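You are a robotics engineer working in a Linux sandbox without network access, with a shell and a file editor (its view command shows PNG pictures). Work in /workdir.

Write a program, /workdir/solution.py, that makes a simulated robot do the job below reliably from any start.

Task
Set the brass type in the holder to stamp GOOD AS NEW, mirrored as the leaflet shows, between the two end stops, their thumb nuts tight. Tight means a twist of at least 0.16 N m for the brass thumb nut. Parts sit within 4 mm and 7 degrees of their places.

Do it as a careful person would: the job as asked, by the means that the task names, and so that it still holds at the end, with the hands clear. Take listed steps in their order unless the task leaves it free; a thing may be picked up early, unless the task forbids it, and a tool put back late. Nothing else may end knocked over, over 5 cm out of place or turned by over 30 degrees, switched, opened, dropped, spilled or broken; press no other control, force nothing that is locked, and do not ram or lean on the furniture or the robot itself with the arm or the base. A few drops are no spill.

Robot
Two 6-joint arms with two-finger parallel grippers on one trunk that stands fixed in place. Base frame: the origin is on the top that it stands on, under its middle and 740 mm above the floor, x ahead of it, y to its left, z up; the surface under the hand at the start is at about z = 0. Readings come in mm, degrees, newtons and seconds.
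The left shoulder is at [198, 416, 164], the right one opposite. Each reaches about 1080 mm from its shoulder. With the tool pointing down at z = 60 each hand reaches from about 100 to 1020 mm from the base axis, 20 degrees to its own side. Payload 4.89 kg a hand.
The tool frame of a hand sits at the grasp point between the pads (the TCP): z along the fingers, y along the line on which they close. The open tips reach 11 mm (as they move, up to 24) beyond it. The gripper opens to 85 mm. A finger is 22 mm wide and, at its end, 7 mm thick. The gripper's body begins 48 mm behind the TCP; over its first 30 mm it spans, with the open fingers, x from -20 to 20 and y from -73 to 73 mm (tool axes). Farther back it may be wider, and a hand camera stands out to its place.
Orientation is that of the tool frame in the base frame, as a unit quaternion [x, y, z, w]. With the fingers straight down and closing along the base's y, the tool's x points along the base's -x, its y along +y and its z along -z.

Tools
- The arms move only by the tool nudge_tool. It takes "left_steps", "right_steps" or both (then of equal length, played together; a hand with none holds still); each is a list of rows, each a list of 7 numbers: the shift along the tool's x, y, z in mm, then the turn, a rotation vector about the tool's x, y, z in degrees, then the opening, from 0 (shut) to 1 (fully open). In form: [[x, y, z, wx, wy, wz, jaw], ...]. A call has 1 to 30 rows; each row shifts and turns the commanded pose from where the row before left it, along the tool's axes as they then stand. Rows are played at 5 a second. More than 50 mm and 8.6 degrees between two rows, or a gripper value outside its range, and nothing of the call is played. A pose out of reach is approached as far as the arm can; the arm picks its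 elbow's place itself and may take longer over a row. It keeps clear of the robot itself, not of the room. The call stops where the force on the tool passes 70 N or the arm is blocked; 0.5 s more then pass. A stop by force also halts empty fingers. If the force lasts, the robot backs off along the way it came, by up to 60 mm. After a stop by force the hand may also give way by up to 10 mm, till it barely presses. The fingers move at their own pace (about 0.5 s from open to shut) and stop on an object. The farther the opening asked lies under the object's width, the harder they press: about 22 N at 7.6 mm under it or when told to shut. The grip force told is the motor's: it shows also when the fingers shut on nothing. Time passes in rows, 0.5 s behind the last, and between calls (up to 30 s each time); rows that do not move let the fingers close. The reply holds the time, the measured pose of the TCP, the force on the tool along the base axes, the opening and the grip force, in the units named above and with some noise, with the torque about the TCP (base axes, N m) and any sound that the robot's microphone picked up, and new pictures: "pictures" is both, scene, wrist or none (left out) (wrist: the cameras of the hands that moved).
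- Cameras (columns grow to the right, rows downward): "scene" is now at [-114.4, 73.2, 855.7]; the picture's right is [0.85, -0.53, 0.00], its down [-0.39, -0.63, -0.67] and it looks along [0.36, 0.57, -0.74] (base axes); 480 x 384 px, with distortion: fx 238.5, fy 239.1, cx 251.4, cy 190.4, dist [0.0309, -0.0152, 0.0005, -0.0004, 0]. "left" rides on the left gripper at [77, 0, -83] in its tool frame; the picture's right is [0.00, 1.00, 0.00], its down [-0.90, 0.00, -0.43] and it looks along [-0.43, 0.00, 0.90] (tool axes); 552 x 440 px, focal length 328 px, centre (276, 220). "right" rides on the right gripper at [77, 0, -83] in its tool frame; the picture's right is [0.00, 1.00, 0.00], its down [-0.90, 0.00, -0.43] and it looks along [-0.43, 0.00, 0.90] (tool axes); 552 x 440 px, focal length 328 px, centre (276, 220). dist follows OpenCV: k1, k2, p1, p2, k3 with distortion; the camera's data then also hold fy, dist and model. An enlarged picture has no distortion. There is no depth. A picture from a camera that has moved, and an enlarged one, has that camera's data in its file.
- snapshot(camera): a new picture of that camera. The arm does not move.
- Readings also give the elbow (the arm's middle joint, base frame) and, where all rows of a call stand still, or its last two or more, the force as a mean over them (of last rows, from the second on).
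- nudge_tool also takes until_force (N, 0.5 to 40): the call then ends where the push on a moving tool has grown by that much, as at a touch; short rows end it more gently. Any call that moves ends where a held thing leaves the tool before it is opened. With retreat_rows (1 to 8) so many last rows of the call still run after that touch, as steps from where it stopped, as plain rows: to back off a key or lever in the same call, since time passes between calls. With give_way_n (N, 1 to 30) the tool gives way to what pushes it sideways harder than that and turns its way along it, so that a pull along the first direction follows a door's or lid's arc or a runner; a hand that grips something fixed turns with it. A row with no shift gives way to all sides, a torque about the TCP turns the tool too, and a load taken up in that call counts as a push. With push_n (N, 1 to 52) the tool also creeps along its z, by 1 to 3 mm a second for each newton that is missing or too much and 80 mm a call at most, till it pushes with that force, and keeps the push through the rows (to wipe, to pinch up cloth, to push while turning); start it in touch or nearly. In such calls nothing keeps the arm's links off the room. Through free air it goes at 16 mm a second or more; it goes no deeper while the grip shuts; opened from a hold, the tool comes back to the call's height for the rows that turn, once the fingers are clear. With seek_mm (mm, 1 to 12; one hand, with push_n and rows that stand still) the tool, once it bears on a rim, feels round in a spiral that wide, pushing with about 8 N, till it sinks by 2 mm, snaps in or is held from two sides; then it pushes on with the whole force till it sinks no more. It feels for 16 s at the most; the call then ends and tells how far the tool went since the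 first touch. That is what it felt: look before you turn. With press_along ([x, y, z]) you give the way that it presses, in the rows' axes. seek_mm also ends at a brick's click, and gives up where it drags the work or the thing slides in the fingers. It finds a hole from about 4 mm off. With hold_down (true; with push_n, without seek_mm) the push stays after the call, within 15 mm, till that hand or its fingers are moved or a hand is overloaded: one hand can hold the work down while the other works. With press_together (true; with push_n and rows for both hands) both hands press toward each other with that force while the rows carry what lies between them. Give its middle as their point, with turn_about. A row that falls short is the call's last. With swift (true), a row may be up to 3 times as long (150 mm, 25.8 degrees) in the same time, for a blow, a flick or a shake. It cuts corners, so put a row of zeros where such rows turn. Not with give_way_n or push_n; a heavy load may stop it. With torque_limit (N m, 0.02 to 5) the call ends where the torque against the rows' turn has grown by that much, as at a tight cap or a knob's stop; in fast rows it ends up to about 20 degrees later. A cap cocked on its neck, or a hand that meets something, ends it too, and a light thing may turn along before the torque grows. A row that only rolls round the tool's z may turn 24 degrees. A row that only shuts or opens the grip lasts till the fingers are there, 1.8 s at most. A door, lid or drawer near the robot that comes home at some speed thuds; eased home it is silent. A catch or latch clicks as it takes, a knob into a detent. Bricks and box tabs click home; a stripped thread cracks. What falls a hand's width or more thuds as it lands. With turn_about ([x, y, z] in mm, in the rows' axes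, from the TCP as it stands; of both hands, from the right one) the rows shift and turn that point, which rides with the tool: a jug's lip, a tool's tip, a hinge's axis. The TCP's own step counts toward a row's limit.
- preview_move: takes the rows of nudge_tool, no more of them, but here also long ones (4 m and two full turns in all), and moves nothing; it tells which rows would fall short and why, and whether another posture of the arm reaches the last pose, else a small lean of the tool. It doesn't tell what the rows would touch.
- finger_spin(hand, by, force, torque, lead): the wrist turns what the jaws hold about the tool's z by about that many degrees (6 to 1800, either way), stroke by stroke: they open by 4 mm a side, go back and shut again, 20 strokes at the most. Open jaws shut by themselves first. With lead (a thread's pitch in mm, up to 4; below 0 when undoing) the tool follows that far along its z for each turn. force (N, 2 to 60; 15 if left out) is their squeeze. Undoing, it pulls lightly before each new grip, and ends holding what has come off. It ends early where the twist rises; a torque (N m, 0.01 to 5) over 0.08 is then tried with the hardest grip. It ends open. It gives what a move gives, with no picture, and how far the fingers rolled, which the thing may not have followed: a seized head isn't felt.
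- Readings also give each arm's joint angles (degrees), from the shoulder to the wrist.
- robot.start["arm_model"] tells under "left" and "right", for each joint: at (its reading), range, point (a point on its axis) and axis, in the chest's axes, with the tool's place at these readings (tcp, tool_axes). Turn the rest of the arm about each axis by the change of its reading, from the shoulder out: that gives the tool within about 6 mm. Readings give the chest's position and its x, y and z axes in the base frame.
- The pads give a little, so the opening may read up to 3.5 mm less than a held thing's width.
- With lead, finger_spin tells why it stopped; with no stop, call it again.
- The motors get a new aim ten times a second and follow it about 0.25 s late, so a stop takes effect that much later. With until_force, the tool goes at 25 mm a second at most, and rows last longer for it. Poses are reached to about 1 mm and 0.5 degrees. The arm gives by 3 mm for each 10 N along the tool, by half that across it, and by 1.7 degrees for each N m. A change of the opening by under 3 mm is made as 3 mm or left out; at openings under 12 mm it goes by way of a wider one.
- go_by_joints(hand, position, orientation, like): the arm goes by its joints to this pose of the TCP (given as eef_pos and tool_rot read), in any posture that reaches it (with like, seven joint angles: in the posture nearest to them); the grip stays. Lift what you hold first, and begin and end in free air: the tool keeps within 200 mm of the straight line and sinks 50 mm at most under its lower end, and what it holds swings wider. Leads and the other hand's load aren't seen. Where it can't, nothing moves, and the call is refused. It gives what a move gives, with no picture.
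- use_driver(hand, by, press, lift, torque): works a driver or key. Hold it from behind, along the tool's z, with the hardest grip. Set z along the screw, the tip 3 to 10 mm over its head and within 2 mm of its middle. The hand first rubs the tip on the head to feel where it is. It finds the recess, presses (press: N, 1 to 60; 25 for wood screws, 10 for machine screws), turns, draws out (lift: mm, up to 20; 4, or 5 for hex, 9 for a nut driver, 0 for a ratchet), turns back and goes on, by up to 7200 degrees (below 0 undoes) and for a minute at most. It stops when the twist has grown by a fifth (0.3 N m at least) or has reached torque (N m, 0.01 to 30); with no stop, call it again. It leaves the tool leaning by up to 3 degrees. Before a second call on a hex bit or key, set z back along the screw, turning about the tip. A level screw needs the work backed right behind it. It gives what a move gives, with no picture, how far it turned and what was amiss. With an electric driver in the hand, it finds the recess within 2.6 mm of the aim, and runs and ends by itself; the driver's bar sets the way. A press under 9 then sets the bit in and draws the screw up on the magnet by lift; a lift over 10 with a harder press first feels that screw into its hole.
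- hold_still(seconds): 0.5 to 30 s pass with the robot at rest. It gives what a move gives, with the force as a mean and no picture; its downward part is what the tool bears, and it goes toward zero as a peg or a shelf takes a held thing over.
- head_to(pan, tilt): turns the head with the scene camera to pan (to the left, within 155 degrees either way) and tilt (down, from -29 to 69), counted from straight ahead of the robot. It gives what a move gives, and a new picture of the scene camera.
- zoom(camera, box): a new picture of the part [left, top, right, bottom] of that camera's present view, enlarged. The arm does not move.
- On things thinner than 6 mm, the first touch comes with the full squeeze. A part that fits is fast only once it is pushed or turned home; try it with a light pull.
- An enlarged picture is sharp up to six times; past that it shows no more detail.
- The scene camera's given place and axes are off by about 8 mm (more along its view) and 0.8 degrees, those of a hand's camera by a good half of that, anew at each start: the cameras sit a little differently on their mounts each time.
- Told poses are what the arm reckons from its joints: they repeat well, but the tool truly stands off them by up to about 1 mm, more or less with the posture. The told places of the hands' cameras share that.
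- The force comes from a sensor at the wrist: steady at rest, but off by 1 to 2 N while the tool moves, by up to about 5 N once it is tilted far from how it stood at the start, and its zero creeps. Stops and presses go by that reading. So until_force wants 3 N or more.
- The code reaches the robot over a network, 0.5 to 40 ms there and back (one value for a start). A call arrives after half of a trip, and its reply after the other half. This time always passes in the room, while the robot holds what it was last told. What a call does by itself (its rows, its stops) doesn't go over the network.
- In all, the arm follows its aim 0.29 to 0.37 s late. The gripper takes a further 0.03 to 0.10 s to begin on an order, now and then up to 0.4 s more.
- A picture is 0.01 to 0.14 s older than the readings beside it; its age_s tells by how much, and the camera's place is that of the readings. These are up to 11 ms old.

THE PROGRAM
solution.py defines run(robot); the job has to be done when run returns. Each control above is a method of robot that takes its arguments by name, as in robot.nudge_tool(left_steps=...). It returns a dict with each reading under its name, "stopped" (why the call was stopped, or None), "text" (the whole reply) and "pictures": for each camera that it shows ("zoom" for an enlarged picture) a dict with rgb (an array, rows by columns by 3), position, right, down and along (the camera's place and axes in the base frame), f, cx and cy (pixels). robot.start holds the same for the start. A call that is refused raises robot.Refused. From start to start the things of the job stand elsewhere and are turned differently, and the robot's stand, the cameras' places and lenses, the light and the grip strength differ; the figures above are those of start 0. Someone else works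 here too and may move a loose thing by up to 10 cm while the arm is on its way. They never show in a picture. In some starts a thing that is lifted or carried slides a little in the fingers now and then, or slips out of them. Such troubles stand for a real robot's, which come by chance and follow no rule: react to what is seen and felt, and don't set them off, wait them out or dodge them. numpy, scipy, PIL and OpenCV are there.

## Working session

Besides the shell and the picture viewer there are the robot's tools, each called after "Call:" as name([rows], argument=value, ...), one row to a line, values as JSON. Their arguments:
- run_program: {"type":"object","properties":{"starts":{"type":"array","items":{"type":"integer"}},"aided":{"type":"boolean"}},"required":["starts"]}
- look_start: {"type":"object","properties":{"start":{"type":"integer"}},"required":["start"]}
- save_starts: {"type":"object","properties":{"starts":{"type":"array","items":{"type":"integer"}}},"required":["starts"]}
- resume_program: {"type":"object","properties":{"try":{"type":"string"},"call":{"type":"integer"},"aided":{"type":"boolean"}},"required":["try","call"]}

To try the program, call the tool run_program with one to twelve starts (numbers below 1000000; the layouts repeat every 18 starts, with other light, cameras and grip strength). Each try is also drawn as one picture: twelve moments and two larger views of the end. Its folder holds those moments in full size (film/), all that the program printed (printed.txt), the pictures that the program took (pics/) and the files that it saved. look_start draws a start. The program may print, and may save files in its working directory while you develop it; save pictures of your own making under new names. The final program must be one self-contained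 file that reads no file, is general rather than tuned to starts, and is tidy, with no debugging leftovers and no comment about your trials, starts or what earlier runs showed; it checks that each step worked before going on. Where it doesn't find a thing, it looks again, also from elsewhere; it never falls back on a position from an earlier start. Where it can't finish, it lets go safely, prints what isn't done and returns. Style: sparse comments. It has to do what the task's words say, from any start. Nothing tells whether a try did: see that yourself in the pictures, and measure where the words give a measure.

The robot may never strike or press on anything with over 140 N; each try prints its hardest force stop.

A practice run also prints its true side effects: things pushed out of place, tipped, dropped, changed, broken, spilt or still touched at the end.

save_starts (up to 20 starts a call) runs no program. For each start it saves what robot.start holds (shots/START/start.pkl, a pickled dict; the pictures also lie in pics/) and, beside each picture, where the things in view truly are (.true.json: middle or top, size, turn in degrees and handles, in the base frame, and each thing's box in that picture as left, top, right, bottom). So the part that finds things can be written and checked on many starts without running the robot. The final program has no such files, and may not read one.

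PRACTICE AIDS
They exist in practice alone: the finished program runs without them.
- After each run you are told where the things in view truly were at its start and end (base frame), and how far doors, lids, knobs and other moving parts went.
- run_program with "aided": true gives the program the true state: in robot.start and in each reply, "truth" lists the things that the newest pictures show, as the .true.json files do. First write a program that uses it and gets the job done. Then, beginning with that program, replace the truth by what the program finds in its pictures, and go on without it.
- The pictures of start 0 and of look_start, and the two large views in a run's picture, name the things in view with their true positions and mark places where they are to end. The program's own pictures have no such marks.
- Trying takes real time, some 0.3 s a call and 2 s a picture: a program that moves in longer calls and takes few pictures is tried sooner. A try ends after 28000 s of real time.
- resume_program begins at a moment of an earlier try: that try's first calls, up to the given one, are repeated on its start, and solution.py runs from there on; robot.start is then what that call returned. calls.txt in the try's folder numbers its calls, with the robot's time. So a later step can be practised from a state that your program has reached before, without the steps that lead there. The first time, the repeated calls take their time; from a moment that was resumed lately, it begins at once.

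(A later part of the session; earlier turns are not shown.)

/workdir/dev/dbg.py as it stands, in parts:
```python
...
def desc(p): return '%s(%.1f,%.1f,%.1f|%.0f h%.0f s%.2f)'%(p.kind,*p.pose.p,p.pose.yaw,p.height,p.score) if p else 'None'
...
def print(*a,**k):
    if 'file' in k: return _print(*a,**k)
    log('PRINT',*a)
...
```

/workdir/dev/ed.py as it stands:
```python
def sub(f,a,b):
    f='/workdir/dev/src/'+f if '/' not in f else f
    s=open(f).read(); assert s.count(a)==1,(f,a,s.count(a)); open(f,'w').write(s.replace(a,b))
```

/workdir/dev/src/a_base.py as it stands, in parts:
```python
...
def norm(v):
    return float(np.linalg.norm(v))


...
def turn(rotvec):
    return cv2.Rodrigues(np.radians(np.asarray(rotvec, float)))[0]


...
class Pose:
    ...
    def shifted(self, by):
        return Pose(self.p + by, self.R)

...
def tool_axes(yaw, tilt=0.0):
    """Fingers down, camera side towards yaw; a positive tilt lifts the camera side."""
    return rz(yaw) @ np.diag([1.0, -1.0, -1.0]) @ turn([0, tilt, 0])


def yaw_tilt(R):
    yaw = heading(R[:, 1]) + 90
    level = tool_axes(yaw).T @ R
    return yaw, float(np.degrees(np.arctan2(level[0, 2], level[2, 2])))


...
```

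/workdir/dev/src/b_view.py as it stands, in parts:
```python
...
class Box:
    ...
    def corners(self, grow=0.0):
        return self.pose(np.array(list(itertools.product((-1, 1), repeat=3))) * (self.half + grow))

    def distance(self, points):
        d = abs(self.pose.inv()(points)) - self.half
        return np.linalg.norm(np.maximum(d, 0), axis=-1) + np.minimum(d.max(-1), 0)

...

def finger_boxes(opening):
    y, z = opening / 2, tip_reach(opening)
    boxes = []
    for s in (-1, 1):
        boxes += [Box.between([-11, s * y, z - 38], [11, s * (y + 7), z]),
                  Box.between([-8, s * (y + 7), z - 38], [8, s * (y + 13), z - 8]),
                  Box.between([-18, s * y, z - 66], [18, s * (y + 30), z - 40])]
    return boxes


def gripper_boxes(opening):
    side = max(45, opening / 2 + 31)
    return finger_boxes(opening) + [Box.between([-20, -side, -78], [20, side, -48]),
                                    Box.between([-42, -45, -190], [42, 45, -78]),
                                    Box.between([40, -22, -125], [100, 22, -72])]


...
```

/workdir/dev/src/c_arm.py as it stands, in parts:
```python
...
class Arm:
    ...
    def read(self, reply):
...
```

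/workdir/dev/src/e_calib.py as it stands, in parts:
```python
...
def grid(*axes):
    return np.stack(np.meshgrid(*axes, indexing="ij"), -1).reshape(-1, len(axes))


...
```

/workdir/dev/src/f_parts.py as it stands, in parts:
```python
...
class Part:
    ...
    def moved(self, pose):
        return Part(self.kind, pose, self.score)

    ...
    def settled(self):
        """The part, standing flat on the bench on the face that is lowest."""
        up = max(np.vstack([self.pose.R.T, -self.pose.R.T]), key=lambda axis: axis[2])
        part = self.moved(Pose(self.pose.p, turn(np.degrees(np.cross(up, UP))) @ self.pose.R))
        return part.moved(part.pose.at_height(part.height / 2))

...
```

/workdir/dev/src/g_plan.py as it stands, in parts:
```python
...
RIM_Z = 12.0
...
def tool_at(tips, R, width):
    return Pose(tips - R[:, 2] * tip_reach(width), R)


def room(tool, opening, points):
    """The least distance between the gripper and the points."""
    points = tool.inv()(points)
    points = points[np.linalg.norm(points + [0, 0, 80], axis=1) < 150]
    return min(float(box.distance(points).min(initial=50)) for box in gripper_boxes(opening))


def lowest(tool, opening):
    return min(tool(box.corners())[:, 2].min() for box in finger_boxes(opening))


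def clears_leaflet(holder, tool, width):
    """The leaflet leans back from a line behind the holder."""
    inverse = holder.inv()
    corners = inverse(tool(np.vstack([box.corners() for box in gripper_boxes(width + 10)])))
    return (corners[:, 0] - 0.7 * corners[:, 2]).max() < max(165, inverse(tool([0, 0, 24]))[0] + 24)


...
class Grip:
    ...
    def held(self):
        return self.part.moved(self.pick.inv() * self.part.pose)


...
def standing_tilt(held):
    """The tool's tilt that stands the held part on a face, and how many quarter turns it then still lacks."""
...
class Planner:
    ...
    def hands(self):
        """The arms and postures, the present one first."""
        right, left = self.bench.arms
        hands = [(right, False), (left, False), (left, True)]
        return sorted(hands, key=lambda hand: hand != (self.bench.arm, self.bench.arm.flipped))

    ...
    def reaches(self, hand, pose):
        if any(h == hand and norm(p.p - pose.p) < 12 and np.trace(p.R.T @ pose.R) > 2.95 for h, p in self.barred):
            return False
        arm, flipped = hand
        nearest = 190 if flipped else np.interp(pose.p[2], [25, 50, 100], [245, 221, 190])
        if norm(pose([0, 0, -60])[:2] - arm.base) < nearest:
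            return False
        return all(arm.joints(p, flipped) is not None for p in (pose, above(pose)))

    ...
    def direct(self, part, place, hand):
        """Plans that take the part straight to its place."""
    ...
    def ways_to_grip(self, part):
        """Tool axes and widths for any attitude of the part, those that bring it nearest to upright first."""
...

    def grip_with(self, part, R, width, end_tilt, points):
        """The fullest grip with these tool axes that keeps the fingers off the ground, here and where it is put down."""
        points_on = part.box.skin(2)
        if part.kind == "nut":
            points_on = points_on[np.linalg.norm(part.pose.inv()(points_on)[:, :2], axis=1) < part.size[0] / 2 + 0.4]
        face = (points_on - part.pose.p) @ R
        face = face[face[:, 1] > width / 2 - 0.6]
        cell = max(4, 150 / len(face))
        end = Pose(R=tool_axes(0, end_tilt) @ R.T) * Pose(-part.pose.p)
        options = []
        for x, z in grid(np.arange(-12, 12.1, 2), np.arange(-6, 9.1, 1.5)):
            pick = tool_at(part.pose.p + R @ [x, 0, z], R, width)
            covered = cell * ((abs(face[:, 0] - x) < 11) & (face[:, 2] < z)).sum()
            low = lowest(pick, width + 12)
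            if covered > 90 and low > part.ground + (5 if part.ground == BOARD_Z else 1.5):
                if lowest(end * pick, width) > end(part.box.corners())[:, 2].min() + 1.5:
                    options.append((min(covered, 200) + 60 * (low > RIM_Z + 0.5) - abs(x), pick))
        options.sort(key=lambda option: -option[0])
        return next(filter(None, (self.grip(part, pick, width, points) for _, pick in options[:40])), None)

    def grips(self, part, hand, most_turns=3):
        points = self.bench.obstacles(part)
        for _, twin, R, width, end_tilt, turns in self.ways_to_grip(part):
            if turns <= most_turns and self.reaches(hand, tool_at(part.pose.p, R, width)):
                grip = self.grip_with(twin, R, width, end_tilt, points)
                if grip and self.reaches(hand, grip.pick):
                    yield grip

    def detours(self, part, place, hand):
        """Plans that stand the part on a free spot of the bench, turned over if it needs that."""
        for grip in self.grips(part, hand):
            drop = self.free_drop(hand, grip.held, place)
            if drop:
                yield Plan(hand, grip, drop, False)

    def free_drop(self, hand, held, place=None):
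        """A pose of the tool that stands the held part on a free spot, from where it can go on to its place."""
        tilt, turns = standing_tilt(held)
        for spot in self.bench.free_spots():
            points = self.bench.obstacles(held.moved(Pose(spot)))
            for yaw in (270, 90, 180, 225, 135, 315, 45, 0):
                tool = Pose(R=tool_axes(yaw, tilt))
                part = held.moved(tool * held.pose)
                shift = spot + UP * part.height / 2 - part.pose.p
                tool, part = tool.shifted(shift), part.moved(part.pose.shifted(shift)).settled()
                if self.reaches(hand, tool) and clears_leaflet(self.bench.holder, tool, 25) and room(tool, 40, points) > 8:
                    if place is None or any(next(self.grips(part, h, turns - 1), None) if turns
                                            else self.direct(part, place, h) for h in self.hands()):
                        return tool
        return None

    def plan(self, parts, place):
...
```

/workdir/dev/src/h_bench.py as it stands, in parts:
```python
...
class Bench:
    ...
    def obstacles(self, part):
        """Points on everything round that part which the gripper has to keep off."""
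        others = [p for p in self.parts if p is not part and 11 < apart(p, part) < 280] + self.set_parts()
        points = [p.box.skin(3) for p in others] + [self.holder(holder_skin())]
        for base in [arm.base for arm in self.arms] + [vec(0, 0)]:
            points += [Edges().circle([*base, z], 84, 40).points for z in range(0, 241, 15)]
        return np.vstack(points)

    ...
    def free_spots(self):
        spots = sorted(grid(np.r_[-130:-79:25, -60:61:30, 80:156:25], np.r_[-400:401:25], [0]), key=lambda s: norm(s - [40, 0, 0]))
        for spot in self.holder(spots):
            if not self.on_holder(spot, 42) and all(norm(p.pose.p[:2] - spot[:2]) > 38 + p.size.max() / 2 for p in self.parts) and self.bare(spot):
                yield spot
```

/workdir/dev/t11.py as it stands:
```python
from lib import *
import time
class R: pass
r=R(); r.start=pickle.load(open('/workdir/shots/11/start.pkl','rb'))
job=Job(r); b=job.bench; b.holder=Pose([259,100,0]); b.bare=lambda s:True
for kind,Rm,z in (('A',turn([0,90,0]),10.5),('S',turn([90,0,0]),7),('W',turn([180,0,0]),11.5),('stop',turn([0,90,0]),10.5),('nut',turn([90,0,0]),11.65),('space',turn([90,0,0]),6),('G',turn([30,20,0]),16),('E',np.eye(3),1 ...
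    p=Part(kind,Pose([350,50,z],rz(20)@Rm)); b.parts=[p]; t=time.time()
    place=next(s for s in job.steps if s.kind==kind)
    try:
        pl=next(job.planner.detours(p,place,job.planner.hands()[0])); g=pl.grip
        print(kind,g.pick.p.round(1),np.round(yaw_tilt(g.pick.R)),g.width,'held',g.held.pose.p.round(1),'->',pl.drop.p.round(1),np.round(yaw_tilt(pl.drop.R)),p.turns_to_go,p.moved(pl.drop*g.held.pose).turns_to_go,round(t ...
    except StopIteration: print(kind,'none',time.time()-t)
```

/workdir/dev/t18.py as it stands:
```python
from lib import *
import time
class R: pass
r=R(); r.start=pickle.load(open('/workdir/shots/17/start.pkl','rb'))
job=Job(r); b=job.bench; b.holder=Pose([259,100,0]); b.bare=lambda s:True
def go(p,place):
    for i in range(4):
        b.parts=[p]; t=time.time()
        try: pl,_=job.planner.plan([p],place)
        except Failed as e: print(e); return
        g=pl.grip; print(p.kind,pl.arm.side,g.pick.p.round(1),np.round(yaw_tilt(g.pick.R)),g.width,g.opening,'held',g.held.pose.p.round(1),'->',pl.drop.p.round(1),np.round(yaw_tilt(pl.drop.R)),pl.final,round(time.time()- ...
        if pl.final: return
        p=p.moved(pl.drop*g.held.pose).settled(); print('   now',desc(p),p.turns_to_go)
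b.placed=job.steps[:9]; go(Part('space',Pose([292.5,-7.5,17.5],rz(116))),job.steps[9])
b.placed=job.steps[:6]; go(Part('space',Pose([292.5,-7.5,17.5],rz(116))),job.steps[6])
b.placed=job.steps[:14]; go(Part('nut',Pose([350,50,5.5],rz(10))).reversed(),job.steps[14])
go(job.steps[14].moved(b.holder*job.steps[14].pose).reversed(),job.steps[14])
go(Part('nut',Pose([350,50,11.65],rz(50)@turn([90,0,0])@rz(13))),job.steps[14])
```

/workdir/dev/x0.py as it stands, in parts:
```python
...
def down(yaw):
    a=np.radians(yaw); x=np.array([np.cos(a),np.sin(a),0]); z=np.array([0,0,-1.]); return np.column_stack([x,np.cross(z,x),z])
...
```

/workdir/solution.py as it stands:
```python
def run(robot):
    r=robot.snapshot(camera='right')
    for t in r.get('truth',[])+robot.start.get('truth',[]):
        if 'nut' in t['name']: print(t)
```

```bash
cd /workdir/dev; python3 - <<'E'
from ed import sub
G='g_plan.py'
sub(G,'cell = max(4, 150 / len(face))','cell = 250 / len(face) if part.kind == "nut" else 4')
sub(G,'np.arange(-12, 12.1, 2), np.arange(-6, 9.1, 1.5)','np.arange(-12, 12.1, 1.5), np.arange(-6, 9.1, 1)')
sub(G,'''        for grip in self.grips(part, hand):
            drop''','''        for grip in itertools.islice(self.grips(part, hand, max(part.turns_to_go - 1, 0) + part.fallen), 5):
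            drop''')
sub(G,'''    def free_drop(self, hand, held, place=None):
        """A pose of the tool that stands the held part on a free spot, from where it can go on to its place."""
        tilt, turns = standing_tilt(held)
        for spot in self.bench.free_spots():
            points = self.bench.obstacles(held.moved(Pose(spot)))
            for yaw in (270, 90, 180, 225, 135, 315, 45, 0):
                tool = Pose(R=tool_axes(yaw, tilt))
                part = held.moved(tool * held.pose)
                shift = spot + UP * part.height / 2 - part.pose.p
                tool, part = tool.shifted(shift), part.moved(part.pose.shifted(shift)).settled()
                if self.reaches(hand, tool) and clears_leaflet(self.bench.holder, tool, 25) and room(tool, 40, points) > 8:
                    if place is None or any(next(self.grips(part, h, turns - 1), None) if turns
                                            else self.direct(part, place, h) for h in self.hands()):
                        return tool
        return None
''','''    def drops(self, hand, held):
        """Poses of the tool that stand the held part on a free spot, each with the part as it then stands."""
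        tilt, _ = standing_tilt(held)
        for spot in self.bench.free_spots():
            points = self.bench.obstacles(held.moved(Pose(spot)))
            for yaw in (270, 90, 180, 225, 135, 315, 45, 0):
                tool = Pose(R=tool_axes(yaw, tilt))
                part = held.moved(tool * held.pose)
                shift = spot + UP * part.height / 2 - part.pose.p
                tool = tool.shifted(shift)
                if self.reaches(hand, tool) and clears_leaflet(self.bench.holder, tool, 25) and room(tool, 40, points) > 8:
                    yield tool, part.moved(part.pose.shifted(shift)).settled()

    def free_drop(self, hand, held, place=None):
        """The first of the drops from which the part can go on towards its place, or None."""
        for tool, part in itertools.islice(self.drops(hand, held), 48):
            if place is None or any(self.direct(part, place, h) if part.upright
                                    else next(self.grips(part, h, part.turns_to_go - 1), None) for h in self.hands()):
                return tool
        return None
''')
sub(G,'''        if any(h == hand and norm(p.p - pose.p) < 12 and np.trace(p.R.T @ pose.R) > 2.95 for h, p in self.barred):
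            return False
        arm, flipped = hand
        nearest = 190 if flipped else np.interp(pose.p[2], [25, 50, 100], [245, 221, 190])
        if norm(pose([0, 0, -60])[:2] - arm.base) < nearest:
''','''        if any(h == hand and norm(p.p - pose.p) < 12 and np.trace(p.R.T @ pose.R) > 2.95 for h, p in self.barred):
            return False
        arm, flipped = hand
        nearest = 190 if flipped else np.interp(pose.p[2], [25, 50, 100], [245, 221, 190])
        if not nearest < norm(pose([0, 0, -60])[:2] - arm.base) < 980:
''')
E
sed -i 's/b.parts=\[p\]; t=time.time()/b.parts=[]; b.add(p); t=time.time()/; s/round(time.time()-t,1))/round(time.time()-t,1),flush=True)/' t18.py; timeout 300 python3 t18.py; timeout 200 python3 t11.py
```

```text
no hand gets at the space at [292.  -8.  18.]
no hand gets at the space at [292.  -8.  18.]
nut right [348.2  60.1  27.4] [100. -25.] 23.3 35.3 held [ 0.   0.  24.2] -> [364.  121.9  21.9] [270.  65.] False 0.6
   now nut(364,100,11.6|6 h23 s1.00) 1
nut right [364.   83.4  29.5] [270. -25.] 23.3 35.3 held [-7.5  0.  23.2] -> [364.   67.8  22.1] [270.  65.] False 0.7
   now nut(364,50,5.5|-180 h11 s1.00) 0
nut right [364.   50.   26.8] [180.   0.] 23.3 35.3 held [ 0.   0.  21.3] -> [259.  233.3  59.8] [270.   0.] True 0.3
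nut right [259.  243.5  60.4] [ 90. -25.] 23.3 35.3 held [ 0.   0.  24.2] -> [364.  121.9  21.9] [270.  65.] False 0.7
   now nut(364,100,11.7|23 h23 s1.00) 1
nut right [364.   83.4  29.5] [270. -25.] 23.3 35.3 held [-7.5  0.  23.2] -> [364.   67.8  22.1] [270.  65.] False 0.7
   now nut(364,50,5.5|90 h11 s1.00) 0
nut right [364.   50.   26.8] [180.   0.] 23.3 35.3 held [ 0.   0.  21.3] -> [259.  233.3  59.8] [270.   0.] True 0.3
nut right [350.   50.   33.8] [-40.   0.] 23.3 35.3 held [ 0.   0.  22.2] -> [339.  100.   33.8] [270.   0.] False 0.9
   now nut(339,100,11.6|90 h23 s1.00) 1
nut right [339.   83.4  29.5] [270. -25.] 23.3 35.3 held [-7.5  0.  23.2] -> [364.   32.2  22.1] [90. 65.] False 0.7
   now nut(364,50,5.5|0 h11 s1.00) 0
nut right [364.   50.   26.8] [180.   0.] 23.3 35.3 held [ 0.   0.  21.3] -> [259.  233.3  59.8] [270.   0.] True 0.3
A none 0.09140300750732422
S [353.5  40.4  29. ] [-70. -25.] 21.0 held [ 0.  -0.  24.3] -> [364.  122.   21.8] [270.  65.] 1 0 0.3
W [346.2  60.4  38.7] [110. -25.] 21.0 held [ 1.5  0.  29.3] -> [364.  127.2  23. ] [270.  65.] 2 1 0.4
stop [335.2  44.6  23. ] [200. -25.] 50.0 held [-9.   0.  17.9] -> [364.  137.5  21.2] [270.  65.] 1 0 0.3
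nut [355.7  34.4  29.5] [-70. -25.] 23.3 held [-7.5  0.  23.2] -> [364.  117.8  22.1] [270.  65.] 1 0 0.6
space [345.4  62.6  27.6] [110. -25.] 21.0 held [-3.  -0.  25.3] -> [364.  121.6  22.9] [270.  65.] 1 0 0.4
G [359.   52.6  42.7] [115.   0.] 21.0 held [ 1.5  0.  28.3] -> [339.   86.6  36.5] [270. -31.] 0 0 0.2
E [350.   50.   36.8] [110.   0.] 21.0 held [ 0.   0.  25.3] -> [339.  100.   36.8] [270.   0.] 0 0 0.2
```

```bash
cd /workdir/dev; cat > t19.py <<'E'
exec(open('t18.py').read().split('b.placed=job')[0])
b.placed=job.steps[:9]; P=job.planner; hand=P.hands()[0]
p=b.add(Part('space',Pose([292.5,-7.5,17.5],rz(116))))
g=next(P.grips(p,hand)); 
for tool,part in itertools.islice(P.drops(hand,g.held),3): print(desc(part),part.upright,[len(P.direct(part,job.steps[9],h)) for h in P.hands()])
for p in (Part('nut',Pose([350,50,11.65],rz(50)@turn([90,0,0])@rz(13))),Part('A',Pose([350,50,10.5],rz(20)@turn([0,90,0])))):
    b.parts=[]; b.add(p); pts=b.obstacles(p)
    for rank,twin,Rm,width,et,turns in P.ways_to_grip(p)[:5]:
        print(p.kind,round(rank),np.round(yaw_tilt(Rm)),width,round(et),turns,P.reaches(hand,tool_at(p.pose.p,Rm,width)),P.grip_with(twin,Rm,width,et,pts))
E
timeout 200 python3 t19.py
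```

```text
Traceback (most recent call last):
  File "/workdir/dev/t19.py", line 4, in <module>
    g=next(P.grips(p,hand));
StopIteration
```

```bash
cd /workdir/dev; python3 - <<'E'
from ed import sub
G='g_plan.py'
s=open('src/g_plan.py').read()
a=s.index('    def grip_with('); b=s.index('    def detours(')
s=s[:a]+'''    def grip_with(self, part, R, width, end_tilt, points, areas):
        """The fullest grip with these tool axes that keeps the fingers off the ground, here and where it is put down."""
        skin = part.box.skin(2)
        if part.kind == "nut":
            skin = skin[np.linalg.norm(part.pose.inv()(skin)[:, :2], axis=1) < part.size[0] / 2 + 0.4]
        face = (skin - part.pose.p) @ R
        face = face[face[:, 1] > width / 2 - 0.6]
        cell = 250 / len(face) if part.kind == "nut" else 4
        centred = tool_at(part.pose.p, R, width)
        end = Pose(R=tool_axes(0, end_tilt) @ R.T) * Pose(-part.pose.p)
        low = lowest(centred, width + 12)
        spare = lowest(end * centred, width) - end(part.box.corners())[:, 2].min()
        options = []
        for x, z in grid(np.arange(-12, 12.1), np.arange(-6, 9.1)):
            shift = R @ [x, 0, z]
            area = cell * ((abs(face[:, 0] - x) < 11) & (face[:, 2] < z)).sum()
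            clear = low + shift[2] > part.ground + (5 if part.ground == BOARD_Z else 1.5) and spare + end.R[2] @ shift > 1.5
            if clear and areas[0] < area <= areas[1]:
                options.append((min(area, 200) + 60 * (low + shift[2] > RIM_Z + 0.5) - abs(x), centred.shifted(shift)))
        near = points[part.box.distance(points) < 25]
        picks = (pick for _, pick in sorted(options, key=lambda option: -option[0]) if room(pick, width + 6, near) > 1.5)
        return next(filter(None, (self.grip(part, pick, width, points) for pick in itertools.islice(picks, 12))), None)

    def grips(self, part, hand, most_turns):
        """Grips with much of the pads on the part come first."""
        points, ways = self.bench.obstacles(part), self.ways_to_grip(part)
        for turns, areas in itertools.product(range(most_turns + 1), ((90, np.inf), (55, 90))):
            for _, twin, R, width, end_tilt, _ in (way for way in ways if way[-1] == turns):
                if self.reaches(hand, tool_at(part.pose.p, R, width)):
                    grip = self.grip_with(twin, R, width, end_tilt, points, areas)
                    if grip and self.reaches(hand, grip.pick):
                        yield grip

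'''+s[b:]
open('src/g_plan.py','w').write(s)
sub('b_view.py','def finger_boxes(opening):','@lru_cache(64)\ndef finger_boxes(opening):')
sub('b_view.py','def gripper_boxes(opening):','@lru_cache(64)\ndef gripper_boxes(opening):')
E
sed -i 's/P.grips(p,hand)/P.grips(p,hand,1)/; s/et,pts))/et,pts,(55,999)))/' t19.py; timeout 200 python3 t19.py;  timeout 300 python3 t18.py
```

```text
space(339,100,9.5|-180 h19 s1.00) True [4, 4, 4]
space(339,100,9.5|0 h19 s1.00) True [4, 4, 4]
space(339,100,9.5|90 h19 s1.00) True [4, 4, 4]
nut 25 [-40. -25.] 23.3 65 0 True None
nut 25 [-40. -25.] 23.3 65 0 True None
nut 55 [-40. -28.] 23.3 65 0 True None
nut 55 [-40. -28.] 23.3 65 0 True None
nut 55 [-40. -28.] 23.3 65 0 True None
A 25 [ 20. -25.] 17.0 65 0 True None
A 100 [200.   0.] 17.0 0 1 True <lib.Grip object at 0x7f326756ac80>
A 100 [20.  0.] 17.0 0 1 True <lib.Grip object at 0x7f326756ac80>
A 100 [110.   0.] 23.0 0 1 True <lib.Grip object at 0x7f326756ac80>
A 100 [-70.   0.] 23.0 0 1 True <lib.Grip object at 0x7f326756ac80>
space right [299.7  -4.   37.8] [206.   0.] 21.0 27.0 held [ 8.   0.  20.3] -> [339.  108.   29.8] [270.   0.] False 0.6
   now space(339,100,9.5|-180 h19 s1.00) 0
space right [339.  106.5  36.3] [270.   0.] 21.0 33.0 held [ 6.5  0.  26.8] -> [259.  138.6  58.3] [270.   0.] True 0.1
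space right [299.7  -4.   37.8] [206.   0.] 21.0 27.0 held [ 8.   0.  20.3] -> [339.  108.   29.8] [270.   0.] False 0.5
   now space(339,100,9.5|-180 h19 s1.00) 0
space right [339.  106.5  36.3] [270.   0.] 21.0 33.0 held [ 6.5  0.  26.8] -> [259.   95.2  58.3] [270.   0.] True 0.1
nut right [348.2  60.1  27.4] [100. -25.] 23.3 35.3 held [ 0.   0.  24.2] -> [364.  121.9  21.9] [270.  65.] False 0.6
   now nut(364,100,11.6|6 h23 s1.00) 1
nut right [364.   83.8  27.4] [270. -25.] 23.3 35.3 held [-8.   0.  21.2] -> [364.   65.8  21.7] [270.  65.] False 0.7
   now nut(364,50,5.5|-180 h11 s1.00) 0
nut right [364.   50.   26.8] [180.   0.] 23.3 35.3 held [ 0.   0.  21.3] -> [259.  233.3  59.8] [270.   0.] True 0.3
nut right [259.  243.5  60.4] [ 90. -25.] 23.3 35.3 held [ 0.   0.  24.2] -> [364.  121.9  21.9] [270.  65.] False 0.8
   now nut(364,100,11.7|23 h23 s1.00) 1
nut right [364.   83.8  27.4] [270. -25.] 23.3 35.3 held [-8.   0.  21.2] -> [364.   65.8  21.7] [270.  65.] False 0.7
   now nut(364,50,5.5|90 h11 s1.00) 0
nut right [364.   50.   26.8] [180.   0.] 23.3 35.3 held [ 0.   0.  21.3] -> [259.  233.3  59.8] [270.   0.] True 0.4
nut right [350.   50.   33.8] [-40.   0.] 23.3 35.3 held [ 0.   0.  22.2] -> [339.  100.   33.8] [270.   0.] False 1.5
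   now nut(339,100,11.6|90 h23 s1.00) 1
nut right [339.   83.8  27.4] [270. -25.] 23.3 35.3 held [-8.   0.  21.2] -> [364.   34.2  21.7] [90. 65.] False 0.6
   now nut(364,50,5.5|0 h11 s1.00) 0
nut right [364.   50.   26.8] [180.   0.] 23.3 35.3 held [ 0.   0.  21.3] -> [259.  233.3  59.8] [270.   0.] True 0.3
```

```bash
cd /workdir/dev; cat mk.sh; wc -l src/*.py; cat lg.sh
```

```text
#!/bin/sh
cd /workdir/dev; if [ "$1" = final ]; then cat src/*.py > ../solution.py; else cat src/*.py dbg.py $1 > ../solution.py; fi; python3 -m py_compile ../solution.py; wc -l ../solution.py
   78 src/a_base.py
  260 src/b_view.py
  238 src/c_arm.py
   85 src/d_holder.py
   78 src/e_calib.py
  364 src/f_parts.py
   78 src/f_search.py
  216 src/g_plan.py
  213 src/h_bench.py
  390 src/i_job.py
 2000 total
#!/bin/sh
# lg.sh RUN
for d in /workdir/runs/$1_start*; do echo "=== $d"; grep -E "FAILED|PRINT|locate|search|SOUND|Error|check .* False|FORCED|seek|end real" $d/log.txt | cut -c1-170 | head -${2:-30}; echo "   bars $(grep -c ' bar ' $d/log.txt) detours $(grep -c DETOUR $d/log.txt)"; done
```

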